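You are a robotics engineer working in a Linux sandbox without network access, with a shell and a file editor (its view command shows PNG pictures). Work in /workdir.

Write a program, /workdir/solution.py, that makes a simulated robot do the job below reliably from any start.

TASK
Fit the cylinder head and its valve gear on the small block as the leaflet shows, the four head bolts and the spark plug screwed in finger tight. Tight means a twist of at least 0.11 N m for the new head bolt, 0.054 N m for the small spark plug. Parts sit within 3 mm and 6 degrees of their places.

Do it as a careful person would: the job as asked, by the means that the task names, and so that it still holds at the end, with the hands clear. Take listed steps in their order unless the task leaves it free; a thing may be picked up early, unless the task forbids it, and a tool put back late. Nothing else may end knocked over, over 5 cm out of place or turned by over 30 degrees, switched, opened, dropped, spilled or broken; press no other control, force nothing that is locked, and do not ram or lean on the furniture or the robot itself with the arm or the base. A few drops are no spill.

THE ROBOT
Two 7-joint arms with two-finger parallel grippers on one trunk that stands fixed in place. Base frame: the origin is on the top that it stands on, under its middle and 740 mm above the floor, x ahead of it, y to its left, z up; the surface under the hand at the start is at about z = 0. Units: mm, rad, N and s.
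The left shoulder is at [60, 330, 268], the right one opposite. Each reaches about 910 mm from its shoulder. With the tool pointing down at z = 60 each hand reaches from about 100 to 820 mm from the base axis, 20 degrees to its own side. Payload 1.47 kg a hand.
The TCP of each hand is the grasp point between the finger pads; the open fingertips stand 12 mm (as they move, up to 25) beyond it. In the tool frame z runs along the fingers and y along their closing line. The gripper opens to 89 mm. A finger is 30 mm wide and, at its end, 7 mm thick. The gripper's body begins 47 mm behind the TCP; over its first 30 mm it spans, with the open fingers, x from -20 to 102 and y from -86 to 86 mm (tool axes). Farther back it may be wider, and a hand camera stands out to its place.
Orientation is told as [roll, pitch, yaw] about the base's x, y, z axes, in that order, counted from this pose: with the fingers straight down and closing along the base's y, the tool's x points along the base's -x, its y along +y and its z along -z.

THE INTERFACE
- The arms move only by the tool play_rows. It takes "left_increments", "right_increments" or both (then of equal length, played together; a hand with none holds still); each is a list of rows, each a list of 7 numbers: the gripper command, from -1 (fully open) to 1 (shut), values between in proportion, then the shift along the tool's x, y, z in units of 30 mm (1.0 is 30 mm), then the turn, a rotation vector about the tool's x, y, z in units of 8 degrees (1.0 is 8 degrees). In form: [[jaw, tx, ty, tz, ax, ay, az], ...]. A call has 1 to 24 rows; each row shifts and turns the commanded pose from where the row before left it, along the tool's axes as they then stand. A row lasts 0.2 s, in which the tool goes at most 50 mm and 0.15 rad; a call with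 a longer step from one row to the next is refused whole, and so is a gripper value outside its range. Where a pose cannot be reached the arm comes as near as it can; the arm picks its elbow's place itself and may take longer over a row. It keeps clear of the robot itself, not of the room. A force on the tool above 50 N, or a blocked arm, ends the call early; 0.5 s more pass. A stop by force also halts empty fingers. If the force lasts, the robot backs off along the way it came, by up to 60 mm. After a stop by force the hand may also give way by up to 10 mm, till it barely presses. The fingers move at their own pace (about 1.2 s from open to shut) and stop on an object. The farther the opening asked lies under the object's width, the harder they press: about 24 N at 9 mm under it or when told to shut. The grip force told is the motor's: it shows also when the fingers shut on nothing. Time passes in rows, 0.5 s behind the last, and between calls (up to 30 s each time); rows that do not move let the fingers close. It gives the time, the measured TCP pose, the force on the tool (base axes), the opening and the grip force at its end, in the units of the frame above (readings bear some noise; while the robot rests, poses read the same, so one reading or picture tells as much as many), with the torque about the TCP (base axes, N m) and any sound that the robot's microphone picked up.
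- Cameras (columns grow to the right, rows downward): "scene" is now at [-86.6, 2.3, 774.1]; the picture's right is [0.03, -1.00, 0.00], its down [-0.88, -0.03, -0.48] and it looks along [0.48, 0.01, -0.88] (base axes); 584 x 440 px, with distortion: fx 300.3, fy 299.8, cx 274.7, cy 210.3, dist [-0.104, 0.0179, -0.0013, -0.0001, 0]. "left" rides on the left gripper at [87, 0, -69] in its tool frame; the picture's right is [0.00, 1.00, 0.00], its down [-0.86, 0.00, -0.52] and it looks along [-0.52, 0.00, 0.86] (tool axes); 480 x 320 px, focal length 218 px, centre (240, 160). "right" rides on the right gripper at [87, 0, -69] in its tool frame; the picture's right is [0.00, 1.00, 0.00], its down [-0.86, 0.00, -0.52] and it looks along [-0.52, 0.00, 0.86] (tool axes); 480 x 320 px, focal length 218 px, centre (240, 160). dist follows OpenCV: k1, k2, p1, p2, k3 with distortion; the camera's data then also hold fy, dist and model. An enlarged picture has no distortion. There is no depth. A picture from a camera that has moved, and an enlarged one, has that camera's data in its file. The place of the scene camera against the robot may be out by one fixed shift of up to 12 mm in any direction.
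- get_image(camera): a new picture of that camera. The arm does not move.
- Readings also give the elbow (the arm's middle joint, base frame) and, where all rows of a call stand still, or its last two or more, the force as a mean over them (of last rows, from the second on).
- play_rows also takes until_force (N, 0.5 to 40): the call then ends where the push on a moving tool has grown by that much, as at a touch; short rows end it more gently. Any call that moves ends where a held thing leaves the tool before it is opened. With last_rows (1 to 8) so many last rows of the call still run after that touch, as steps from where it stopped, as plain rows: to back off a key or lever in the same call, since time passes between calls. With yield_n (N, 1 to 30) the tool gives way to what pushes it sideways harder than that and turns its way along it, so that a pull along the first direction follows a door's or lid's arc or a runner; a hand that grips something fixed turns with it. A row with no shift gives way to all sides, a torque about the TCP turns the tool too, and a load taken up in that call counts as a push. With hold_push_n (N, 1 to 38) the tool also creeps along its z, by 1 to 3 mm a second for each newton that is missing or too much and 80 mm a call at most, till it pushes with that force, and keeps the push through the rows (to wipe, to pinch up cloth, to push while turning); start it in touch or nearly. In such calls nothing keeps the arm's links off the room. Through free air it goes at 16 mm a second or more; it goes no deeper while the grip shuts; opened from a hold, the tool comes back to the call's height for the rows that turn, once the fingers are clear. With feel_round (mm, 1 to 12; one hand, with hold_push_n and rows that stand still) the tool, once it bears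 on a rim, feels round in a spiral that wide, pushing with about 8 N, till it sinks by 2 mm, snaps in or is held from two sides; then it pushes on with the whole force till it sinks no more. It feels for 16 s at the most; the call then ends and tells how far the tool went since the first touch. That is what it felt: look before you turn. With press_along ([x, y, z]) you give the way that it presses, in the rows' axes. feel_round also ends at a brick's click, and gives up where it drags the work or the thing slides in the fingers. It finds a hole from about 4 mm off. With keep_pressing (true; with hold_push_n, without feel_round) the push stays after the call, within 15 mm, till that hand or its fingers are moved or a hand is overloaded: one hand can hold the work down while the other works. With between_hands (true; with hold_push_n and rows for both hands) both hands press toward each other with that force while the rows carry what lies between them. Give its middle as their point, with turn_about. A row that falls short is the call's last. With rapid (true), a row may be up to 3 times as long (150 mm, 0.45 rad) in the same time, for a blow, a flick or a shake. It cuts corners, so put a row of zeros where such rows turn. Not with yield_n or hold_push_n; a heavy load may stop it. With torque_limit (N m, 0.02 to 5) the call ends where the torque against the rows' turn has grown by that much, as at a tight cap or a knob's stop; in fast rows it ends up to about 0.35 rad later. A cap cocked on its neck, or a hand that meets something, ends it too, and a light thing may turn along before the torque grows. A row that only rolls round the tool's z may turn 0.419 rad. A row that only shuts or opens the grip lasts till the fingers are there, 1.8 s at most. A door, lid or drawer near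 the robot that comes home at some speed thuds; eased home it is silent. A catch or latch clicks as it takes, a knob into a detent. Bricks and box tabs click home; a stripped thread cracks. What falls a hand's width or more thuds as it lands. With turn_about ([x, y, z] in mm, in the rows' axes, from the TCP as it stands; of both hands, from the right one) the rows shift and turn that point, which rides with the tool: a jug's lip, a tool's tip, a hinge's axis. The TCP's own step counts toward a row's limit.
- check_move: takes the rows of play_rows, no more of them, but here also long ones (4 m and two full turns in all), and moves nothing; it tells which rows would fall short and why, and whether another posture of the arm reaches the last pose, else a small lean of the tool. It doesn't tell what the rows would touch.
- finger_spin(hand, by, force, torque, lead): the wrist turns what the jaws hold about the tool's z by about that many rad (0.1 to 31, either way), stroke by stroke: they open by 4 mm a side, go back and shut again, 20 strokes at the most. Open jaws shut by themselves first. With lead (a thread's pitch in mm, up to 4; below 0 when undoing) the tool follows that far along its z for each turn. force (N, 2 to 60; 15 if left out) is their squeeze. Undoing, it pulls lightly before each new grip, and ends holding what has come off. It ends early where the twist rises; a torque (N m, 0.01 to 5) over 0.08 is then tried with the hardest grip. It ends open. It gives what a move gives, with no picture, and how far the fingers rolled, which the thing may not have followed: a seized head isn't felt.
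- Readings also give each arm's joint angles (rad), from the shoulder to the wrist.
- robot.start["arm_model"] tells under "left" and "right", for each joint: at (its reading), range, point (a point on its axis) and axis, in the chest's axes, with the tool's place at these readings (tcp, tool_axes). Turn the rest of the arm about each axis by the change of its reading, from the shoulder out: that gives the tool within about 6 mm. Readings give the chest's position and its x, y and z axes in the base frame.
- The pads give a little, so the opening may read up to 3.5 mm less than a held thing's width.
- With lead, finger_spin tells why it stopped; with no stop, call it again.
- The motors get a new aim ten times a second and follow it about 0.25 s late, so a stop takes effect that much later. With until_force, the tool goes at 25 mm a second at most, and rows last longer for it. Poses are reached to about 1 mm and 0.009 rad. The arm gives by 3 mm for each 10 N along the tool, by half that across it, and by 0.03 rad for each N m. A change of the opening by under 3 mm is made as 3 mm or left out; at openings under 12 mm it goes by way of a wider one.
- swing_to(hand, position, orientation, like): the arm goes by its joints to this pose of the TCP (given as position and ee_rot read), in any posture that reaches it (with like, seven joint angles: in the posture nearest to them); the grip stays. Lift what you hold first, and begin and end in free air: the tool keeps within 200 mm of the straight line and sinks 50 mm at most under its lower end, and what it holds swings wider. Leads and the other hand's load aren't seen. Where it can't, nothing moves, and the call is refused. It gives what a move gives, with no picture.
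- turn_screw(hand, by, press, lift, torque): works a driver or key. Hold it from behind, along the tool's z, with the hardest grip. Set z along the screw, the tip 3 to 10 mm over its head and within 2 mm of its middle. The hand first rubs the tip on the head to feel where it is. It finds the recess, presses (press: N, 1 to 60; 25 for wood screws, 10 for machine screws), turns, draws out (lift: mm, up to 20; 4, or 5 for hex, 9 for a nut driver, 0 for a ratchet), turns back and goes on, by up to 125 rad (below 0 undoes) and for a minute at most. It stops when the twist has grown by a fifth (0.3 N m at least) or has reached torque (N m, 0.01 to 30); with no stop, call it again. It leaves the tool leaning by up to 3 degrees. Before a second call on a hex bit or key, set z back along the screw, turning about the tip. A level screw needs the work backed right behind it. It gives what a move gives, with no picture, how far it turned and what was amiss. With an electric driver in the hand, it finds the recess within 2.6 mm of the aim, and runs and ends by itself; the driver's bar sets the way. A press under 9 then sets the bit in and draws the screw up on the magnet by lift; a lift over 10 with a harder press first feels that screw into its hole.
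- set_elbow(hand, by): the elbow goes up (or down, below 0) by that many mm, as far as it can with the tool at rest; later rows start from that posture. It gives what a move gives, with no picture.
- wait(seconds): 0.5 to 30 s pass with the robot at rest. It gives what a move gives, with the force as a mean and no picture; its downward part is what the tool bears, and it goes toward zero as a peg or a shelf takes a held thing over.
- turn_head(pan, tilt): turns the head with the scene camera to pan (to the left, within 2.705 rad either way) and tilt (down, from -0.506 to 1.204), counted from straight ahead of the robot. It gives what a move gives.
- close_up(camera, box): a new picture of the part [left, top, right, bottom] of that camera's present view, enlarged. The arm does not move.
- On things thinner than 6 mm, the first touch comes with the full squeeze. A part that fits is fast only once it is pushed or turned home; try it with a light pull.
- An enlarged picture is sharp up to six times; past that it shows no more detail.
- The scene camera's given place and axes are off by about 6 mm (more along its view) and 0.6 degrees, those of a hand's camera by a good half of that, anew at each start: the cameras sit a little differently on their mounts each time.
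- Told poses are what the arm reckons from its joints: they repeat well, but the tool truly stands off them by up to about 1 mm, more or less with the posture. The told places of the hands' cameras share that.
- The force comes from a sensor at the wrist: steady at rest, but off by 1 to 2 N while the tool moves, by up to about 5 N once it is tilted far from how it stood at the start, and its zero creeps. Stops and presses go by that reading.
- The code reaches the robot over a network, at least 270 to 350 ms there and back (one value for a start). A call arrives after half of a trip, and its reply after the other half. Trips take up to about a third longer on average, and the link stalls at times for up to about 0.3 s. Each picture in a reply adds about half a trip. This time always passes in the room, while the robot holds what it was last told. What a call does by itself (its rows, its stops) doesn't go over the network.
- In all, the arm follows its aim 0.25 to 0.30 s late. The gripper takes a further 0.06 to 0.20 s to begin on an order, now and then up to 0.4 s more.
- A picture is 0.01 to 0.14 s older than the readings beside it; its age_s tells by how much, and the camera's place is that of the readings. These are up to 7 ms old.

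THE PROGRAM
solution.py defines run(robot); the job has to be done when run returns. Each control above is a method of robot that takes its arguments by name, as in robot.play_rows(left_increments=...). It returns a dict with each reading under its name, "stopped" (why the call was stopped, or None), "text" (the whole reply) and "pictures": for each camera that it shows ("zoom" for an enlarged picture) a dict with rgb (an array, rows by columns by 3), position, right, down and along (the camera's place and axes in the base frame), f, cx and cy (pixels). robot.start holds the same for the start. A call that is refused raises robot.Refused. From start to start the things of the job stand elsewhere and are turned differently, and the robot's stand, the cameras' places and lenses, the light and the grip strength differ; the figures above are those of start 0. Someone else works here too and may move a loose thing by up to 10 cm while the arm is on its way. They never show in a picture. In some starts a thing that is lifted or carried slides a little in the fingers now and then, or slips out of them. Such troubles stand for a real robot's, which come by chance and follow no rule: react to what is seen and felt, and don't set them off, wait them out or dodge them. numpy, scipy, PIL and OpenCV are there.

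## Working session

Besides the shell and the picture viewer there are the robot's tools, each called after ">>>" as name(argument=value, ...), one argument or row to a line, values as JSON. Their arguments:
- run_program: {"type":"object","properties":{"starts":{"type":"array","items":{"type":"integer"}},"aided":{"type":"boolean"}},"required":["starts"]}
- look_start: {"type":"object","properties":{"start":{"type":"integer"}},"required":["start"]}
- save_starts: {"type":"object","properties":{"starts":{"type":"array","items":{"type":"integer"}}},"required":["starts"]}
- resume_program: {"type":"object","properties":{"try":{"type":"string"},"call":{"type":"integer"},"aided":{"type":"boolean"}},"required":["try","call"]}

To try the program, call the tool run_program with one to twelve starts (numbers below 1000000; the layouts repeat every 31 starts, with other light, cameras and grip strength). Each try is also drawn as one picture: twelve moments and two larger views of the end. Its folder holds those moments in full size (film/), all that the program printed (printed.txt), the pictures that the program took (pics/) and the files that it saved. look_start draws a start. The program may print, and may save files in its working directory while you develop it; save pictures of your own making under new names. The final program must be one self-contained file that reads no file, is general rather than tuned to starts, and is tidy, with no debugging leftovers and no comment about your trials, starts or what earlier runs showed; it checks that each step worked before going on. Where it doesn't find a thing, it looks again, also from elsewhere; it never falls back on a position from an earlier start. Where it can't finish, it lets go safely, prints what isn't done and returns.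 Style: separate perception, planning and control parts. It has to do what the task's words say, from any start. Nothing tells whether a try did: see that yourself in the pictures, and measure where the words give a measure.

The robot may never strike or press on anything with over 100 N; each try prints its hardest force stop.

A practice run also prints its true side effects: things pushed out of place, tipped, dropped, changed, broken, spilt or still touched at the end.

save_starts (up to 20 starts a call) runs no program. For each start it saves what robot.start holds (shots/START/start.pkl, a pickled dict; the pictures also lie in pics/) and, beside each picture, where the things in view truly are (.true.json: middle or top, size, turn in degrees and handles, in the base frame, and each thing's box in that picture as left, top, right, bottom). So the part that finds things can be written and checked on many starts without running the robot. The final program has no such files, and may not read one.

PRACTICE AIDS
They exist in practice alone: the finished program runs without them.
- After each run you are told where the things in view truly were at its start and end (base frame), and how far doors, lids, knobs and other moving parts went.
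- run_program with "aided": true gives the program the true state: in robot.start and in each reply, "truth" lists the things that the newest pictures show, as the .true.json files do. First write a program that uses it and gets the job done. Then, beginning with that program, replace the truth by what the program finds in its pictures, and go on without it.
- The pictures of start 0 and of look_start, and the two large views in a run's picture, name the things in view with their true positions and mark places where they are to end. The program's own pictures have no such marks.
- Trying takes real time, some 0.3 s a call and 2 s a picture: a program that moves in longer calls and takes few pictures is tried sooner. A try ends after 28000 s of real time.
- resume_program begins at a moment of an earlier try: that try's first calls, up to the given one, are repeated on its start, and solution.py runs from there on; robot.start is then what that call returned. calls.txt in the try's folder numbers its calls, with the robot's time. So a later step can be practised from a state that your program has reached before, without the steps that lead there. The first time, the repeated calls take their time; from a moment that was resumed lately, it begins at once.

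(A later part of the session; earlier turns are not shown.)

```bash
cd /workdir; cat src/c2_fit.py src/c3_search.py src/c4_scene.py
```

```text
# ----------------------------------------------------------------------------------------------
# Perception: fitting a part's model to the edges in pictures
# ----------------------------------------------------------------------------------------------

def visible_edges(part, view, others):
    """The part's edge points that the view shows, with their pixels and their normals in the picture.

    Last comes the number of points that a wider picture from the same place would show.
    """
    eye = view.eye.p
    points, tangents = part.outline(eye)
    for other in (part, view.hand, *others):
        aside = np.linalg.norm(np.cross(other.middle - eye, unit(part.middle - eye)))
        if aside < other.kind.radius + part.kind.radius:
            clear = ~other.hides(points, eye)
            points, tangents = points[clear], tangents[clear]
    pixels = view.project(points)
    seen = view.inside(pixels)
    along = unit(view.project(points[seen] + 0.1 * tangents[seen]) - pixels[seen])
    return points[seen], pixels[seen], along @ [[0, 1], [-1, 0]], len(points)


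def share_in_sight(part, view, others):
    """How much of what a part shows to the camera is in the picture and not behind other things."""
    points, _ = part.outline(view.eye.p)
    return len(visible_edges(part, view, others)[0]) / max(1, np.count_nonzero(~part.hides(points, view.eye.p)))


def agreement(part, views, others=(), shifts=np.zeros((1, 3)), blur=0.4):
    """For each shift of the part, how well the pictures' edges run along the model's: about 0 to 1.

    The ends of a part on its side count as much as its flanks, or any straight edge would pass for it.
    """
    total, count, least = np.zeros(len(shifts)), 0, 12
    for view in views:
        points, pixels, normals, unhidden = visible_edges(part, view, others)
        if len(points):
            doubled = np.stack([normals[:, 0] ** 2 - normals[:, 1] ** 2, 2 * normals[:, 0] * normals[:, 1]], 1)
            if part.on_side:
                common = doubled.mean(0)
                doubled = (doubled - common) / max(0.3, 1 - common @ common)
            found = view.sample(view.edge_field(blur * view.scale(part.middle)), view.project(points + shifts[:, None]))
            total, count, least = total + (found * doubled).sum((1, 2)), count + len(points), max(least, 0.8 * unhidden)
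    return total / max(count, least)


def align(part, views, others, reach, turns=(0,)):
    """The best of the level shifts within reach and of these turns, with its agreement."""
    pitch = max(0.7, reach / 12)
    steps = pitch * np.arange(-int(reach / pitch), int(reach / pitch) + 1)
    shifts = np.array([[x, y, 0] for x in steps for y in steps if np.hypot(x, y) <= reach])
    results = []
    for turn in turns:
        turned = part.pose.turned(Z, turn, part.middle)
        scores = agreement(Part(part.kind, turned), views, others, shifts, 0.8 * pitch)
        results.append((scores.max(), Part(part.kind, turned.shifted(shifts[scores.argmax()]))))
    return max(results, key=lambda result: result[0])


@dataclass
class Matches:
    """Model points, in the part's own frame, and the edges found for them in one view."""
    view: View
    points: np.ndarray
    pixels: np.ndarray
    normals: np.ndarray
    weights: np.ndarray

    def misses(self, pose):
        """By how many mm each model point misses its edge, weighted."""
        return ((self.view.project(pose(self.points)) - self.pixels) * self.normals).sum(1) * self.weights


def match_edges(part, view, others, reach):
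    """Looks across each visible model edge, as far as `reach`, for the clearest step in colour."""
    points, pixels, normals, _ = visible_edges(part, view, others)
    if not len(points):
        return None
    scale = view.scale(part.middle)
    span = max(2.5, reach * scale)
    offsets = np.linspace(-span, span, 21)
    pitch = offsets[1] - offsets[0]
    profiles = view.sample(view.smooth(max(0.8, span / 6)), pixels[:, None] + offsets[:, None] * normals[:, None])
    slopes = np.linalg.norm(np.gradient(profiles, axis=1), axis=2) / (profiles.mean((1, 2)) + 25)[:, None]
    rows, best = np.arange(len(points)), (slopes * (1 - 0.6 * (offsets / span) ** 2)).argmax(1).clip(1, 19)
    before, peak, after = (slopes[rows, best + step] for step in (-1, 0, 1))
    between = np.clip((after - before) / np.maximum(2 * (2 * peak - before - after), 1e-6), -1, 1)
    found = pixels + (offsets[best] + between * pitch)[:, None] * normals
    strength = peak / pitch * max(1.0, span / 6)
    weights = strength / np.hypot(strength, 0.04) * (peak >= 0.97 * np.maximum(before, after)) * view.inside(found)
    return Matches(view, part.pose.inverse()(points), found, normals, weights / scale)


def moved(pose, about, freedoms, amounts):
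    """The pose after so many steps of each freedom; a freedom is a shift and a turn about a point."""
    twist = np.asarray(amounts) @ freedoms
    return pose.turned(twist[3:], 1, about).shifted(twist[:3])


def freedoms_of(shifts=(), turns=()):
    """Ways to move, each as long as the move that is to be expected along it."""
    return np.array([[*shift, 0, 0, 0] for shift in shifts] + [[0, 0, 0, *turn] for turn in turns], float)


def refine(part, views, others, freedoms, reaches=(1.6, 1.0, 0.6), about=None):
    """Moves the part along its freedoms until its edges lie on those in the views."""
    start, about, amounts = part.pose, part.middle if about is None else about, np.zeros(len(freedoms))
    for reach in reaches:
        matches = [found for found in (match_edges(part, view, others, reach) for view in views) if found]

        def misses(trial):
            pose = moved(start, about, freedoms, trial)
            return np.concatenate([found.misses(pose) for found in matches] + [0.3 * trial])

        amounts = least_squares(misses, amounts, loss='cauchy', f_scale=reach / 4, max_nfev=12).x
        part = Part(part.kind, moved(start, about, freedoms, amounts))
    return part


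def best_views(views, part, count=3):
    """The views of a part from the few places that look down on it most steeply."""
    showing = [view for view in views if view.inside(view.project(part.outline(view.eye.p)[0])).mean() > 0.1]
    slants = [round(1 - unit(view.eye.p - part.middle)[2], 3) for view in showing]
    return [view for view, slant in zip(showing, slants) if slant in sorted(set(slants))[:count]]


def locate(part, views, others=(), reach=6.0, turn=6.0, height_play=0.0, tip_play=0.0):
    """Finds a part near where it is thought to be. Gives the agreement and the part as found."""
    half = np.ptp(part.corners[:, :2], axis=0).max() / 2
    count = int(np.ceil(turn / np.degrees(1.8 / half))) if part.period else 0
    _, part = align(part, views, others, reach, turn / max(count, 1) * np.arange(-count, count + 1))
    turns = [6 * Z, tip_play * X, tip_play * Y] if part.period else []
    freedoms = freedoms_of([3 * X, 3 * Y, height_play * Z], turns)
    part = refine(part, views, others, freedoms, ((4, 3) if height_play > 8 else ()) + (1.6, 1.0, 0.6))
    return float(agreement(part, views, others)[0]), part


def follow_slide(part, views, pivot, closing):
    """A held part as the views show it: between the pads it may have sunk, or swung about the closing line."""
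    lever = np.linalg.norm(np.cross(part.corners - pivot, closing), axis=1).max()
    sinkings, results = np.outer(np.arange(-1, 12), -Z), []
    for swing in np.linspace(-24, 24, 2 * int(lever / 4) + 5):
        swung = part.pose.turned(closing, swing, pivot)
        scores = agreement(Part(part.kind, swung), views, (), sinkings, 0.8)
        results.append((scores.max() - abs(swing) / 300, Part(part.kind, swung.shifted(sinkings[scores.argmax()]))))
    freedoms = freedoms_of([Z, 0.5 * np.cross(Z, closing), 0.3 * closing], [60 / lever * closing])
    still, slid = (refine(start, views, (), freedoms, (1.0, 0.6), pivot)
                   for start in (part, max(results, key=lambda result: result[0])[1]))
    clearly = agreement(slid, views)[0] > max(0.3, agreement(still, views)[0] + 0.17)
    return slid if clearly and np.linalg.norm(slid.corners - part.corners, axis=1).max() > 2.5 else part


def right_way_up(part, views, others):
    """A level part with a hollow underside, upright or upside down as the views show it.

    The few edges of its top are also found on its underside, so that upright it has to win clearly.
    """
    over = Part(part.kind, part.pose.turned(part.pose.R[:, 1], 180, part.middle))
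    results = [locate(guess, views, others, 1.5) for guess in (part, over)]
    return max(results, key=lambda result: result[0] - 0.11 * result[1].upright)[1]


def read_roll(shaft, views, others):
    """The camshaft's pose, rolled about its axis to where the views show its lobes."""
    rolls = np.arange(-180, 180, 2.5)
    scores = np.zeros(len(rolls))
    for view in views:
        seen = refine(shaft, [view], others, freedoms_of([X, Y]))
        for index, roll in enumerate(rolls):
            for kind in LOBES:
                scores[index] += agreement(Part(kind, seen.pose @ Pose(R=rotation(X, roll))), [view], [seen, *others], blur=0.25)[0]
    return shaft.pose @ Pose(R=rotation(X, rolls[ndimage.gaussian_filter1d(scores, 1.5, mode='wrap').argmax()]))


def roll_of(pose):
    """By how much a level shaft's lobes are turned from pointing up."""
    return bearing([pose.R[2, 2], pose.R[2, 1]])


# ----------------------------------------------------------------------------------------------
# Perception: searching the bench
# ----------------------------------------------------------------------------------------------

BENCH = Grid((-40, -800), (760, 800), 2.0)


def blanked(view, parts):
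    """1 where a view shows neither the hand nor these parts, else 0. Things may stand on the block's plate."""
    free = np.ones(view.rgb.shape[:2], np.uint8)
    for part in (view.hand, *parts):
        if view.shows(part.middle, -part.kind.radius):
            for solid in part.kind.solids:
                if solid is not PLATE:
                    pixels = view.project(part.pose(solid.corners))
                    cv2.fillConvexPoly(free, cv2.convexHull(pixels.round().astype(np.int32)), 0)
    return cv2.erode(free, np.ones((5, 5)))


def material_map(views, material, z, known=()):
    """The share of the views that see a material at each cell of the plane at height z."""
    sums = np.zeros((*BENCH.shape, 2), np.float32)
    for view in views:
        free = blanked(view, known)
        sums += BENCH.flatten(view, cv2.merge([free, free * view.material(material)]), z)
    return sums[..., 1] / np.maximum(sums[..., 0], 0.5)


def signed_distance(mask):
    """For each cell of the bench the mm to the mask; below 0 inside it."""
    outside, inside = (cv2.distanceTransform(side.astype(np.uint8), cv2.DIST_L2, 5) for side in (~mask, mask))
    return BENCH.pitch * np.clip(outside - inside, -500, 500)


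def find_clutter(views):
    """Where the bench ends, or bears something wider than any part: the leaflet, a bottle, the robot."""
    labels, _ = ndimage.label(material_map(views, 'ground', 0) > 0.2)
    taken = labels != 1 + np.bincount(labels.ravel())[1:].argmax()
    core = (signed_distance(taken) < -54) | (signed_distance(labels == 0) < -30) & (material_map(views, 'any', 0) < 0.5)
    clutter = (taken & (signed_distance(core) < 80)).astype(np.uint8)
    for centre, radius in ROBOT_FEET:
        BENCH.fill(clutter, ring(centre, radius)[:, 0], 1)
    return clutter > 0


def likely_places(part, views, known, clutter, count):
    """The part, shifted and turned to where a patch of its colour has its size and shape."""
    solids = [part.pose(solid.corners) for solid in part.kind.solids]
    corners = np.vstack(solids)[:, :2]
    share = material_map(views, part.kind.material, solids[0][:, 2].max(), known)
    half = BENCH.pitch * np.ceil(np.hypot(*corners.T).max() / BENCH.pitch + 4)
    stamp = Grid([-half] * 2, [half + BENCH.pitch / 2] * 2, BENCH.pitch)
    rim_weight = 2.5 if part.kind.radius < 50 else 1.2
    yaws, scores = np.arange(0, max(part.period, 1), 10), []
    for yaw in yaws:
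        inner = np.zeros(stamp.shape, np.float32)
        for points in solids:
            stamp.fill(inner, points @ rotation(Z, yaw).T, 1)
        rim = cv2.dilate(inner, np.ones((7, 7))) - inner
        scores.append(cv2.filter2D(share ** 2, -1, inner / inner.sum() - rim_weight * rim / rim.sum()))
    tie_break = np.linspace(0, 1e-6, share.size).reshape(share.shape)
    best, best_yaw = np.max(scores, 0) + tie_break, yaws[np.argmax(scores, 0)]
    window = 2 * int(np.ptp(corners, axis=0).min() / 2 / BENCH.pitch + 1) + 1
    peaks = (best == ndimage.maximum_filter(best, window)) & (best > 0.02) & (signed_distance(clutter) > 4)
    rows, columns = np.nonzero(peaks)
    order = np.argsort(-best[rows, columns])[:count]
    return [Part(part.kind, Pose.level([*BENCH.place((column, row)), 0], best_yaw[row, column]) @ part.pose)
            for row, column in zip(rows[order], columns[order])]


def resting(part, known):
    """The part, lifted onto the block's plate where it would else be sunk in it."""
    corners = part.corners
    for block in (other for other in known if other.kind is BLOCK):
        own = block.pose.inverse()(corners)
        sunk = (PLATE.distance(own * [1, 1, 0] + Z) < -0.5) & (own[:, 2] < PLATE.high[2])
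        feet = own[:, 2] < own[:, 2].min() + 2
        if sunk[feet].mean() > 0.6:
            return part.moved(Pose((PLATE.high[2] - own[:, 2].min()) * Z))
        if sunk.any():
            return part.moved(Pose((PLATE.high[2] - own[sunk, 2].min()) / 2 * Z))
    return part


def search(kind, poses, views, known, clutter, height_play=0.0):
    """The parts of a kind that the views show, apart from those known, each with its agreement, the best first."""
    results = []
    for pose in poses:
        for guess in likely_places(Part(kind, pose), views, known, clutter, kind.count + int(2 + 80 / kind.radius)):
            guess = resting(guess, known)
            near = best_views(views, guess)
            for flip in ((0, 180) if guess.period == 360 else (0,)) if near else ():
                part = Part(kind, guess.pose.turned(Z, flip, guess.middle))
                turn = 30 if guess.period == 60 else 90 if guess.on_side and kind.radius < 15 else 8
                score, part = locate(part, near, known, 5 + kind.radius / 10, turn, height_play)
                results.append((score * min(1, 1.5 * sum(share_in_sight(part, view, known) for view in near)), part))
    return distinct(results, known)


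def colour_share(part, views):
    """How much of what the views show just inside a part's rim has its colour."""
    points = 0.8 * part.corners + 0.2 * part.middle
    return np.mean([view.sample(np.float32(view.material(part.kind.material)), view.project(points[None])) for view in views])


def search_work(kind, views, known):
    """Like `search`, but warier, for a part that has fallen onto the block or onto what is fitted there."""
    deck = next(part for part in known if part.kind is BLOCK).pose(DECK * Z)
    grid, guesses = Grid(deck - 75, deck + 75, 1.5), []
    heights = np.zeros(grid.shape, np.float32)
    solids = [part.pose(solid.corners) for part in known for solid in part.kind.solids]
    for corners in sorted(solids, key=lambda corners: corners[:, 2].max()):
        grid.fill(heights, corners, corners[:, 2].max())
    rows, columns = np.nonzero(heights >= DECK)
    for pose in kind.fallen + (() if kind.stand else (Pose(),)):
        for yaw in range(0, max(1, int(Part(kind, pose).period)), 6):
            part = Part(kind, Pose.level(deck, yaw) @ pose)
            rests = cv2.dilate(heights, grid.fill(np.zeros(grid.shape, np.uint8), 0.8 * part.corners + 0.2 * deck, 1))
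            shifts = np.column_stack([grid.place(np.transpose([columns, rows])), rests[rows, columns]]) - deck
            scores = agreement(part, views, (), shifts, 1.0)
            for _ in range(6):
                best = shifts[scores.argmax()]
                guesses.append((scores.max(), part.moved(Pose(best))))
                scores[np.linalg.norm(shifts - best, axis=1) < 10] = 0
    results = [locate(part, views, known, 2, 4, height_play=2) for _, part in distinct(guesses, known)[:8]]
    return distinct([(0.85 * score, part) for score, part in results if colour_share(part, views) > 0.2], known)


def distinct(results, known):
    """The (agreement, part) pairs, the best first, without those that overlap a better or a known part."""
    found = []
    for score, part in sorted(results, key=lambda result: -result[0]):
        if not any(part.overlaps(other) for other in [*known, *(better for _, better in found)]):
            found.append((score, part))
    return found


def calibrate(camera, views, block):
    """Learns the camera's mount from views of the bare deck. Gives the block as this camera then sees it."""
    sightings = [(view, *locate(block, [view], reach=12, turn=2, height_play=12)) for view in views]
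    matches = [match_edges(seen, view, (), 0.6) for view, score, seen in sightings if score > 0.7]
    spread = np.array([4, 4, 7, 0.4, 0.4, 0.4, 10, 10, 3])

    def block_pose(values):
        return Pose.level([block.pose.p[0] + values[6], block.pose.p[1] + values[7], 0], block.pose.yaw + values[8])

    def misses(values):
        camera.mount = Pose(values[:3], rotation(values[3:6], 1))
        return np.concatenate([found.misses(block_pose(values)) for found in matches] + [values / spread])

    values = least_squares(misses, np.zeros(9), loss='soft_l1', f_scale=0.5).x
    if len(matches) >= 3 and np.median(np.abs(misses(values))) < 0.5:
        return Part(BLOCK, block_pose(values))
    camera.mount = Pose()
    return None


# ----------------------------------------------------------------------------------------------
# Perception: what stands where
# ----------------------------------------------------------------------------------------------

LEVELS = np.array([6, 10, 18, 30, 44, 70, 100, 130, 165, 200, 240, 280])
CONVINCING = {CAMSHAFT: 0.25, PLUG: 0.42, DOWEL: 0.45}


def convincing(kind):
    """The least agreement at which a part is taken to be there."""
    return CONVINCING.get(kind, 0.5)


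class Scene:
    """The parts as last seen, and the height of whatever else stands on the bench."""

    def __init__(self):
        self.block, self.loose, self.fitted = None, [], []
        self.lost = []          # parts that slipped away, or were not where they seemed to be
        self.clutter = np.zeros(BENCH.shape, bool)
        self.relief = np.full((*BENCH.shape, len(LEVELS)), 500, np.float32)     # the mm to what reaches each level

    @property
    def parts(self):
        return [self.block, *self.fitted, *self.loose] if self.block else []

    def besides(self, *parts):
        return [other for other in self.parts if other not in parts]

    def loose_ones(self, kind):
        return [part for part in self.loose if part.kind is kind]

    def fitted_ones(self, kind):
        return [part for part in self.besides(*self.loose) if part.kind is kind]

    def fitted_at(self, kind, place):
        return next((part for part in self.fitted_ones(kind) if apart(part.pose.p, place) < 10), None)

    def bare_washers(self):
        """The fitted washers that no bolt holds yet."""
        return [washer for washer in self.fitted_ones(WASHER) if not self.fitted_at(BOLT, washer.pose.p)]

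    def loosen(self, part):
        self.fitted.remove(part)
        self.loose.append(part)

    def lose(self, part):
        if part in self.loose:
            self.loose.remove(part)
        self.lost.append(part)

    def lost_ones(self, kind):
        return [part for part in self.lost if part.kind is kind]

    def missing(self, kind):
        return kind.count - len(self.loose_ones(kind)) - len(self.fitted_ones(kind))

    def supposing(self, part, instead):
        """The scene as it would be with one loose part in the place of another."""
        scene = copy(self)
        scene.loose = [part if other is instead else other for other in self.loose]
        return scene

    def see_block_at(self, pose):
        """Each arm has its own reckoning of the block; what is fitted on it goes along."""
        was = self.block.pose
        for part in (self.block, *self.fitted):
            part.pose = part.pose.turned(Z, pose.yaw - was.yaw, was.p).shifted(pose.p - was.p)

    def find_block(self, views):
        self.clutter = find_clutter(views)
        cameras = {id(view.camera): view.camera for view in views}.values()
        results = [result for camera in cameras for result in search(
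            BLOCK, BLOCK.laid_out, [view for view in views if view.camera is camera], [], self.clutter, height_play=12)]
        score, block = max(results, key=lambda result: result[0], default=(0, None))
        if score > 0.6:
            self.block = Part(BLOCK, Pose.level(block.pose.p * [1, 1, 0], block.pose.yaw))

    def take_stock(self, views):
        """Brings the scene up to date with views of the whole bench."""
        self.clutter = find_clutter(views)
        for part in list(self.loose):
            near = best_views(views, part)
            if near and locate(part, near, self.besides(part))[0] < 0.8 * convincing(part.kind):
                self.lose(part)
        for kind in LOOSE_KINDS:
            self.find_missing(kind, views)
        self.map_heights(views)

    def find_missing(self, kind, views):
        """Looks on the bench for the parts of a kind that are not known."""
        if self.missing(kind) > 0:
            poses = kind.laid_out + (kind.fallen if self.lost_ones(kind) else ())
            self.take_in(kind, search(kind, poses, views, self.parts, self.clutter))

    def take_in(self, kind, results):
        """Adds the convincing results of a search, but none where a part was twice sought in vain."""
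        found = [part for score, part in results if score > convincing(kind) and not self._is_lettering(part)
                 and sum(apart(part.middle, gone.middle) < 4 for gone in self.lost_ones(kind)) < 2]
        self.loose += found[:self.missing(kind)]
        self._line_up_washers()

    def _is_lettering(self, part):
        """The white letters on the block's plate look much like a small steel part."""
        return part.kind.material == 'steel' and LETTERING.distance(self.block.pose.inverse()(part.middle)) < 0

    def _line_up_washers(self):
        """Washers on their rail get their x axis along it."""
        washers = [part for part in self.loose + self.lost if part.kind is WASHER and part.on_stand]
        places = np.array([part.pose.p for part in washers])
        if washers and np.ptp(places, axis=0).max() > 20:
            along = np.linalg.svd(places - places.mean(0))[2][0]
            for part in washers:
                part.pose = Pose.level(part.pose.p, bearing(along))

    def map_heights(self, views):
        """Racks get the height that goes with their parts; wider things reach up as far as no view sees through."""
        stuff = ndimage.binary_opening(material_map(views, 'not bare', 3, self.parts) > 0.7, np.ones((5, 5)))
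        stuff = ndimage.binary_closing(stuff, np.ones((7, 7)))
        heights = 30.0 * stuff
        places = BENCH.place(np.moveaxis(np.indices(BENCH.shape)[::-1], 0, -1))
        nearest = np.full(BENCH.shape, 30.0)
        for part in (part for part in self.loose if part.on_stand and part.kind is not CAMSHAFT):
            beyond = np.linalg.norm(places - part.middle[:2], axis=-1) - part.kind.radius / 3
            heights[stuff & (beyond < nearest)] = part.kind.stand
            BENCH.fill(heights, part.corners, part.kind.stand)
            nearest = np.minimum(nearest, beyond)
        foreign = stuff & (material_map(views, 'ground', 3) < 0.3)
        tall = self.clutter | foreign & (signed_distance(signed_distance(foreign) < -16) < 24)
        for below, level in zip(LEVELS[3:], LEVELS[4:]):
            heights[tall] = level
            tall &= material_map(views, 'ground', level) < 0.2
        self.relief = np.dstack([signed_distance(heights > below) for below in (0, *LEVELS[:-1])])

    def clearances(self, points, besides=()):
        """For the bench with what stands on it, and for each part nearby, the mm from each point; below 0 inside."""
        aside, above = BENCH.read(self.relief, points), points[:, 2:] - LEVELS
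        outside = np.hypot(np.maximum(aside, 0), np.maximum(above, 0))
        yield np.minimum(points[:, 2] + 1.0, np.where(outside > 0, outside, np.maximum(aside, above)).min(1))
        for part in self.besides(*besides):
            near = ((points - part.middle) ** 2).sum(1) < (part.kind.radius + 30) ** 2
            if near.any():
                room = np.full(len(points), 30.0)
                room[near] = part.distance(points[near])
                yield room

    def clearance(self, points):
        """The mm from the nearest of the points to the nearest thing."""
        return min(room.min() for room in self.clearances(points))

    def open_ground(self, places):
        """For each place on the bench the mm to the nearest thing that stands on it."""
        return np.min([BENCH.read(self.relief, places)[:, 0]] + [part.distance(places) for part in self.parts], 0)
```

```bash
cd /workdir; cat src/d1_plan.py src/d2_routes.py
```

```text
# ----------------------------------------------------------------------------------------------
# Planning: the leaflet's steps, and how a part is taken and where it is put
# ----------------------------------------------------------------------------------------------

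@dataclass
class Thread:
    length: float           # how far the part is screwed in from where it is set down
    torque: float           # N m to screw it in with
    tips: float             # the height on the part of the fingertips that turn it
    pitch: float = 1.25


@dataclass(eq=False)
class Step:
    """One picture of the leaflet."""
    kind: Kind
    base: Kind              # the part that the seats are counted from
    places: list            # of its seats
    z: float
    entry: float            # how far above its seat the part is clear of all that guides it
    rim: float              # how far above its seat the surface lies that fingertips can land on
    push: float             # N to seat it with
    slack: float = 7.0      # how far the hand may stop short, as it does when the part has sunk in the fingers
    drop: float = 4.5       # how far above its seat it may be let go
    play: float = 3.0       # how far beside its seat it may be left
    thread: Thread = None
    snug: bool = False      # whether it has less room than the camera can tell, so that its way is felt for

    def seat(self, scene, place):
        return scene.fitted_ones(self.base)[0].pose @ Pose((*place, self.z))


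STEPS = [
    Step(DOWEL, BLOCK, DOWEL_HOLES, DECK - 12, entry=12, rim=12, push=8),
    Step(GASKET, BLOCK, [(0, 0)], DECK, entry=12, rim=0, push=4, slack=3),
    Step(HEAD, BLOCK, [(0, 0)], DECK + 2, entry=10, rim=0, push=10, slack=3),
    Step(SPRING, HEAD, BORES, 12, entry=19, rim=20.3, push=3),
    Step(TAPPET, HEAD, BORES, 19.9, entry=15, rim=11.6, push=4, slack=4.5, play=2.2, snug=True),
    Step(CAMSHAFT, HEAD, [(-3, 0)], 45, entry=16, rim=0, push=5, slack=4),
    Step(CAP, HEAD, [(-38, 0), (38, 0)], 46, entry=10, rim=0, push=4, slack=3, play=1.8),
    Step(WASHER, HEAD, BOLT_HOLES, 60, entry=2, rim=0, push=3, slack=4, play=1.8),
    Step(BOLT, HEAD, BOLT_HOLES, -2, entry=65, rim=65, push=4, drop=32, thread=Thread(8, 0.2, 79.8)),
    Step(PLUG, HEAD, [PLUG_HOLE], 12.2, entry=8, rim=8, push=4, slack=5.5, thread=Thread(4.2, 0.1, 56.5)),
]


@dataclass
class Hold:
    """A place at which a kind of part can be taken."""
    point: tuple            # the middle of what lies between the pads
    bite: float             # how far the fingertips go past it; below 0, how far they stop short of it
    width: int
    shift: float            # how far it may lie from the middle of the pads
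    yaws: tuple = tuple(range(0, 360, 15))
    cost: float = 0.0
    seats: bool = True      # whether the part can go to its seat in this hold, or only to the bench


HOLDS = {
    DOWEL: [Hold((0, 0, 18.5), 4.5, 10, 11)],
    GASKET: [Hold((0, y, 1), 4, 23, 0, (0, 180)) for y in (-32.6, 32.6)],
    HEAD: [Hold((0, 0, 26.5), 4.5, 30, 10, (0, 180))] + [Hold((x, 0, 40), 7, 18, 4, (90, 270), seats=False) for x in (-38, 38)],
    SPRING: [Hold((0, 0, 19), 2.2, 17, 10), Hold((0, 0, 17), 8, 17, 10)],
    TAPPET: [Hold((0, 0, 12.5), 4, 22, 10), Hold((0, 0, 11), 8, 22, 10)],
    CAMSHAFT: [Hold((-52, 0, 0), -12, 6, 0, (90, 270)), Hold((-52, 0, 0), -14.5, 6, 0, (90, 270), cost=12),
               Hold((41, 0, 0), 7, 19, 3, (0, 180), seats=False)],
    CAP: [Hold((0, 0, 8.5), 5, 56, 9, (0, 180)), Hold((0, 0, 8.5), 5, 18, 9, (90, 270))],
    WASHER: [Hold((0, 0, 1.2), 2.2, 18, 10, (0, 180)),
             Hold((0, 0, 1.2), 2.2, 18, 10, (*range(45, 136, 15), *range(225, 316, 15)), cost=10)],
    BOLT: [Hold((0, 0, 81), 4, 14, 8, tuple(range(30, 360, 60)))],
    PLUG: [Hold((0, 0, 57), 7, 11, 8)],
}
FALLEN_HOLDS = {
    DOWEL: [Hold((0, 0, 18.5), 4.2, 10, 11, (90, 270))],
    GASKET: [replace(hold, bite=1.8) for hold in HOLDS[GASKET]],
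    SPRING: [Hold((0, 0, 18), 7.5, 17, 10, (90, 270))],
    TAPPET: [Hold((0, 0, 9), 7, 22, 10, (90, 270), seats=False)],
    CAP: [Hold((0, 0, 7), 6, 56, 9, (0, 180), seats=False)],
    BOLT: [Hold((0, 0, 57), 6, 8, 11, (90, 270))],
    PLUG: [Hold((0, 0, 57), 6.5, 11, 8, (90, 270))],
}
LEANS = (0, -12, 12, -24, 24, -35, 35, -45, 45)
STEEPEST_LEAN = 48


@dataclass(eq=False)
class Transfer:
    """A way to move a part: to its seat, with a turn that its shape leaves free, or else to a spot on the bench."""
    side: str
    part: Part
    hold: Hold
    lean: float
    grasp: Pose = None      # the tool in the part's frame
    opening: int = 0        # while the fingers come down
    turn: Pose = None
    spot: Pose = None

    @property
    def pick(self):
        return self.part.pose @ self.grasp

    def place(self, step, seat, grasp=None):
        """The tool's pose when the part is down, or when the fingertips land before it is."""
        tool = (self.spot or seat @ self.turn) @ (grasp or self.grasp)
        if self.spot and self.part.kind in SQUAT_KINDS and tool.tilt > 24:
            tool = tool.turned(unit(np.cross(Z, tool.R[:, 2])), 22, self.spot(self.part.kind.middle))
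        tips = tool([[x, 0, fingertip(self.hold.width)] for x in (-HALF_FINGER, HALF_FINGER)])
        return tool.shifted(max(0, (0 if self.spot else seat.p[2] + step.rim) - tips[:, 2].min()) * Z)

    def drop(self, step, seat, grasp=None):
        """How far the part falls when it is let go."""
        return (self.place(step, seat, grasp) @ (grasp or self.grasp).inverse()).p[2] - (self.spot or seat).p[2]


def holds_of(part):
    fallen = not part.on_stand if part.kind is GASKET else not part.upright
    return fallen and FALLEN_HOLDS.get(part.kind) or HOLDS[part.kind]


def picks(part, hold, lean):
    """The poses of a tool that leans so much about its closing line at a hold, each with its cost."""
    point, depth = part.pose(hold.point), fingertip(hold.width)
    unrolled = part.pose.R @ rotation(X, -roll_of(part.pose) * (part.kind is CAMSHAFT))
    for closing in (unrolled @ heading(yaw + 90) for yaw in hold.yaws):
        down = unit(closing[2] * closing - Z)
        axes = rotation(closing, lean) @ np.transpose([np.cross(closing, down), closing, down])
        if hold.bite < 0:
            yield 0, Pose(point + (hold.bite - depth) * axes[:, 2], axes)
            continue
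        for shift in {share * hold.shift for share in (-1, -0.5, 0, 0.5, 1)}:
            lost = HALF_FINGER * abs(axes[2, 0]) + shift * axes[2, 0]
            if lost < 1.1 * hold.bite:
                tips = point + (lost - hold.bite) * Z - shift * axes[:, 0]
                yield (shift / 4) ** 2 + 15 * (lost / hold.bite) ** 2, Pose(tips - depth * axes[:, 2], axes)


def seat_turns(kind):
    """The turns that a part may be seated with, each with its cost. A rolled camshaft has to be taken again."""
    if kind is CAMSHAFT:
        return [(100 * (roll != 0) + 2.5 * abs(roll), Pose(R=rotation(X, roll))) for roll in range(-180, 180, 5)]
    return [(0, Pose.level((0, 0, 0), yaw)) for yaw in np.arange(0, 360, kind.period or 15)]


def bench_poses(part):
    """The poses about the origin that a part can be set down in: upright or on the way there, and as it lies."""
    poses = [] if part.kind.stand else [Pose()] if part.upright or part.on_side else list(part.kind.fallen)
    if (part.kind.stand or not part.upright) and not (part.on_stand or part.on_block):
        poses.append(part.pose.shifted(-np.array([*part.middle[:2], part.corners[:, 2].min()])))
    return [pose.turned(Z, yaw, np.zeros(3)) for pose in poses for yaw in range(0, 360, 60)]


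def strain(side, tool):
    """How awkward a pose is for an arm; infinite where it is out of reach or the robot is in its own way."""
    wrist = tool(-200 * Z) - 200 * Z
    radius, twist = apart(wrist, SHOULDER[side]), abs(wrist_twist(side, tool))
    heights = (30, 130, 250, 370, 430)
    spare = min(radius - np.interp(wrist[2], heights, (172, 150, 130, 110, 110)),
                np.interp(wrist[2], heights, (722, 715, 680, 620, 570)) - radius)
    by_other, by_mast = apart(wrist, SHOULDER[OTHER_SIDE[side]]), off_segment(MAST, SHOULDER[side], wrist)
    by_foot = np.hypot(*(tool(HAND_CORNERS) - SHOULDER['left' if tool.p[1] > 0 else 'right']).T[:2]).min()
    if spare < 0 or twist > 170 or tool.tilt > STEEPEST_LEAN or by_other < 175 or by_mast < 105 or by_foot < 66:
        return np.inf
    excesses = ((50 - spare) / 7, twist / 90, (twist - 135) / 4, (270 - by_other) / 8, (135 - by_mast) / 3, (90 - by_foot) / 1.5)
    return sum(max(0, excess) ** 2 for excess in excesses)


def crowding(scene, tool, width, besides):
    """The cost of how near the hand comes to each other thing, the fingers and the rest of it taken apart."""
    points, cost = hand_points(width), 0.0
    tips = points[:, 2] > -22
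    for room in scene.clearances(tool(points), besides):
        if room.min() < -4:
            return np.inf
        for gaps, needed, wanted in ((room[tips], 1, 6), (room[~tips], 3, 18)):
            cost += 30 * max(0, 1 - gaps.min() / wanted) ** 2 + 40 * max(0, needed - gaps.min())
            cost += np.maximum(wanted - gaps, 0).mean()
    return cost


def cheapest(*stages):
    """The least total cost of a chain of choices, and its last choice.

    Each stage gives the (cost, choice) pairs that can follow a choice of the stage before.
    """
    queue, serial = [(0.0, 0, 0, None)], 0
    while queue:
        cost, _, depth, choice = heappop(queue)
        if depth == len(stages):
            return cost, choice
        for extra, option in stages[depth](choice):
            if np.isfinite(extra):
                serial += 1
                heappush(queue, (cost + extra, serial, depth + 1, option))
    return np.inf, None


class Planner:
    """Finds the easiest way to bring one of some parts to a seat, or to where it is easier to take."""

    STOPOVER_COSTS = (80, 350, 350, 350, 350, np.inf)     # by how many there have been

    def __init__(self, scene, step, seat, parts, sides, shunned, stopovers):
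        self.scene, self.step, self.seat, self.parts = scene, step, seat, parts
        self.sides = sides          # the cost of using each arm
        self.shunned = shunned      # arms and poses that did not work
        self.stopover_cost = self.STOPOVER_COSTS[stopovers]
        self.turns, self.places, self.onward_costs, self.end_costs = seat_turns(step.kind), {}, {}, {}

    def best(self):
        return cheapest(self._holds, self._picks, self._openings, self._aims, self._ends, self._room_at_end)

    def _reach(self, side, tool):
        return strain(side, tool) + sum(
            15 + 150 * max(0, 1 - np.linalg.norm(other.turn_to(tool)) / 40)
            for other_side, other in self.shunned if other_side == side and np.linalg.norm(other.p - tool.p) < 45)

    def _open_places(self, side):
        """A few places on the bench, each with a cost for being tight, awkward for an arm or far from the seat."""
        places = np.array([(x, y, 0) for x in range(160, 621, 20) for y in range(-620, 621, 20)], float)
        room = self.scene.open_ground(places) - self.step.kind.radius
        reach, onward = (np.hypot(*(places - point).T[:2]) for point in (SHOULDER[side], self.seat.p))
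        costs = np.maximum(0, 80 - room) / 2 + np.maximum(0, abs(reach - 400) - 130) / 3 + onward / 12
        chosen, avoided = [], [tool.p for _, tool in self.shunned]
        for index in np.argsort(costs):
            if len(chosen) < 4 and room[index] > 10 and all(apart(places[index], place) > 90 for place in avoided):
                chosen.append((costs[index], places[index]))
                avoided.append(places[index])
        return chosen

    def _onward_cost(self, part, spot):
        there = Part(part.kind, spot)
        key = (part, *there.middle.round(), *(spot.R.round(2).ravel() if there.period else ()))
        if key not in self.onward_costs:
            scene = self.scene.supposing(there, part)
            planner = Planner(scene, self.step, self.seat, [there], self.sides, self.shunned, -1)
            self.onward_costs[key] = min(planner.best()[0], 600 + 250 * (1 - spot.R[2, 2]))
        return self.onward_costs[key]

    def _holds(self, _):
        for side, part, lean in product(self.sides, self.parts, LEANS):
            for hold in holds_of(part):
                if hold.seats or np.isfinite(self.stopover_cost):
                    cost = self.sides[side] + hold.cost + 14 * (lean != 0) + (lean / 8) ** 2
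                    yield cost, Transfer(side, part, hold, lean)

    def _picks(self, way):
        for cost, tool in picks(way.part, way.hold, way.lean):
            cost += self._reach(way.side, tool)
            for spare in (12, 7):
                yield cost + 12 - spare, replace(way, grasp=way.part.pose.inverse() @ tool, opening=way.hold.width + spare)

    def _openings(self, way):
        through_bore = [way.part] if way.part.kind is GASKET else []
        yield crowding(self.scene, way.pick, way.opening, through_bore), way

    def _aims(self, way):
        """To the seat or to the bench. A round part that is cocked in its hole is best stood on the bench first."""
        cocked = way.part.on_block and way.part.kind in (DOWEL, TAPPET)
        if way.hold.seats:
            yield 250 * cocked, (way, self._on_seat)
        yield self.stopover_cost, (way, self._on_bench)

    def _on_seat(self, way):
        return [(cost, replace(way, turn=turn)) for cost, turn in self.turns]

    def _on_bench(self, way):
        if way.side not in self.places:
            self.places[way.side] = self._open_places(way.side)
        for (cost, place), pose in product(self.places[way.side], bench_poses(way.part)):
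            spot = pose.shifted(place)
            yield cost + self._onward_cost(way.part, spot), replace(way, spot=spot)

    def _ends(self, aim):
        way, ends_of = aim
        for cost, end in ends_of(way):
            tool, drop = end.place(self.step, self.seat), end.drop(self.step, self.seat)
            if drop <= (self.step.drop if end.turn else 10 if way.part.kind in SQUAT_KINDS else 2.5):
                yield cost + self._reach(way.side, tool) + (tool.tilt / 8) ** 2, end

    def _room_at_end(self, way):
        tool = way.place(self.step, self.seat).shifted(2 * Z)
        key = (*tool.p.round(1), *tool.R[:, :2].ravel().round(2), way.hold.width)
        if key not in self.end_costs:
            self.end_costs[key] = crowding(self.scene, tool, way.hold.width + 6, self.parts)
        yield self.end_costs[key], way


def screw_grasp(scene, step, part, sides):
    """The arm and the tool's pose with which a screw that stands in its hole is best turned."""
    hold = HOLDS[part.kind][0]
    tools = [Pose.tool(part.pose.p + (step.thread.tips + fingertip(hold.width)) * Z, part.pose.yaw + yaw) for yaw in hold.yaws]
    return cheapest(lambda _: ((sides[side] + strain(side, tool), (side, tool)) for side in sides for tool in tools),
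                    lambda choice: [(crowding(scene, choice[1], hold.width + 8, [part]), choice)])[1]


# ----------------------------------------------------------------------------------------------
# Planning: routes and viewpoints
# ----------------------------------------------------------------------------------------------

def bulk(width, held):
    """Points all over the hand and what it holds, also where that may sink to, in the tool's frame."""
    points = hand_points(round(width))
    if held is None:
        return points
    load = np.vstack([held.pose(solid.surface(12)) for solid in held.kind.solids])
    return np.vstack([points, load, load + 10 * Z])


def depth_in_rack(part):
    return max(0.0, part.kind.stand - part.corners[:, 2].min()) if part.on_stand else 0.0


def free_height(scene, tool, points, margin):
    """The lowest height, from the tool's own up, at which these points of it have room."""
    for rise in range(0, 320, 10):
        if scene.clearance(tool(points) + rise * Z) > margin:
            break
    return tool.p[2] + rise


def sweep(side, start, twist, goal):
    """Poses from start to goal in even steps round the shoulder and clear of it, which never wind the wrist up."""
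    def polar(tool, turn):
        azimuth = bearing(tool.p - SHOULDER[side])
        lean = rotation(Z, -azimuth) @ Pose.tool(tool.p, tool.yaw).turn_to(tool)
        return np.array([azimuth, turn, apart(tool.p, SHOULDER[side]), tool.p[2], *lean])

    first, last = polar(start, twist), polar(goal, wrist_twist(side, goal))
    change = last - first
    length = np.linalg.norm([np.radians(change[0]) * max(first[2], last[2]), change[2], change[3]])
    count = int(np.ceil(max(1, length / 38, (abs(change[0] + change[1]) + np.linalg.norm(change[4:])) / 8)))
    poses = []
    for azimuth, turn, radius, z, *lean in first + np.linspace(0, 1, count + 1)[:, None] * change:
        upright = Pose.tool(SHOULDER[side] + max(radius, 165) * heading(azimuth) + z * Z, azimuth + turn + 180)
        poses.append(upright.turned(rotation(Z, azimuth) @ lean, 1))
    return poses


def with_pauses(start, path):
    """The path with a pause at each sharp corner, which the arm would else cut."""
    legs = unit(np.diff([tool.p for tool in [start] + path], axis=0))
    sharp = (legs[:-1] * legs[1:]).sum(1) < 0.6
    return [tool for tool, pause in zip(path, [*sharp, False]) for _ in range(3 if pause else 1)]


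def route(scene, side, start, twist, goal, points):
    """Poses that lead from start to goal over all that stands between, and no higher than needed."""
    poses = sweep(side, start, twist, goal)
    floor = min(105, 40 + apart(start.p, goal.p) / 2)
    needed = [free_height(scene, tool.shifted(max(0, floor - tool(points)[:, 2].min()) * Z), points, 14) for tool in poses]
    needed = ndimage.maximum_filter1d(np.where(needed > np.array([tool.p[2] for tool in poses]) + 1, needed, 0), 3)
    heights = np.maximum(needed, [tool.p[2] for tool in poses])
    heights = np.minimum(np.maximum.accumulate(heights), np.maximum.accumulate(heights[::-1])[::-1])
    path = [Pose((*tool.p[:2], z), tool.R) for tool, z in zip(poses, heights)] + [goal]
    return with_pauses(start, [tool for before, tool in zip([start] + path, path)
                               if np.linalg.norm(tool.p - before.p) + np.linalg.norm(before.turn_to(tool)) > 0.3])


def transfer_routes(scene, way, start, twist, place, entry):
    """The poses that lead from start to a transfer's pick, and those that lead from start by there to its place."""
    above = way.pick.shifted((30 + depth_in_rack(way.part)) * Z)
    there = route(scene, way.side, start, twist, above, bulk(way.opening, None))
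    laden = bulk(way.hold.width, Part(way.part.kind, way.grasp.inverse()))
    onward = route(scene, way.side, above, wrist_twist(way.side, above), place.shifted((entry + 4) * Z), laden)
    return there + [way.pick], there + onward + [place]


def viewpoint(target, yaw, height, lean):
    """The upright tool whose camera looks at a target from this height, so many degrees off the vertical."""
    axes = Pose.tool((0, 0, 0), yaw)
    return axes.shifted(target + height * Z + axes(X) * height * np.tan(np.radians(lean)) - axes(HAND_CAMERA.p))


def viewpoints(scene, side, target, yaw, width, height=170, lean=12):
    """Poses in reach and in the clear that show a target, those most like the wish first."""
    options = []
    for turn, rise, slant in product((0, -30, 30, -70, 70, -110, 110, -150, 150, 180), (0, 35, 70, 120), (0, 10, 20)):
        tool = viewpoint(target, yaw + turn, height + rise, lean + slant * np.sign(28 - lean))
        options.append((abs(turn) / 2 + rise / 8 + slant + strain(side, tool) / 2, tool))
    for cost, tool in sorted(options, key=lambda option: option[0]):
        if np.isfinite(cost) and scene.clearance(tool(hand_points(round(width)))) > 14:
            if not any(part.hides(target[None] + 2 * Z, tool(HAND_CAMERA.p))[0] for part in scene.parts if part.distance(target) > 3):
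                yield tool


def park_pose(side):
    azimuth = 65 * SIDE_SIGN[side]
    return Pose.tool(SHOULDER[side] + 330 * heading(azimuth) + 400 * Z, azimuth + 180)


def survey_poses(side, again):
    """A sweep high over the arm's half of the bench; when it has to look again, from other places."""
    xs, ys, yaw = ((170, 310, 450, 560), (600, 330, 60), 180) if again else ((220, 400, 580), (480, 150), 180)
    places = [(x, y * SIDE_SIGN[side], 370) for index, y in enumerate(ys) for x in xs[::(-1) ** index]]
    return [tool for tool in (Pose.tool(place, yaw) for place in places) if np.isfinite(strain(side, tool))]


def calibration_viewpoints(scene, side):
    """The choices for views of the deck from two heights at each of three turns of the wrist."""
    deck = scene.block.pose(DECK * Z)
    wishes = ((-90, 170, 17), (-90, 270, 30), (0, 170, 30), (0, 270, 12), (90, 270, 30), (90, 170, 17))
    return [viewpoints(scene, side, deck, plain_yaw(side, deck) + twist, FULL_OPENING, height, lean) for twist, height, lean in wishes]
```

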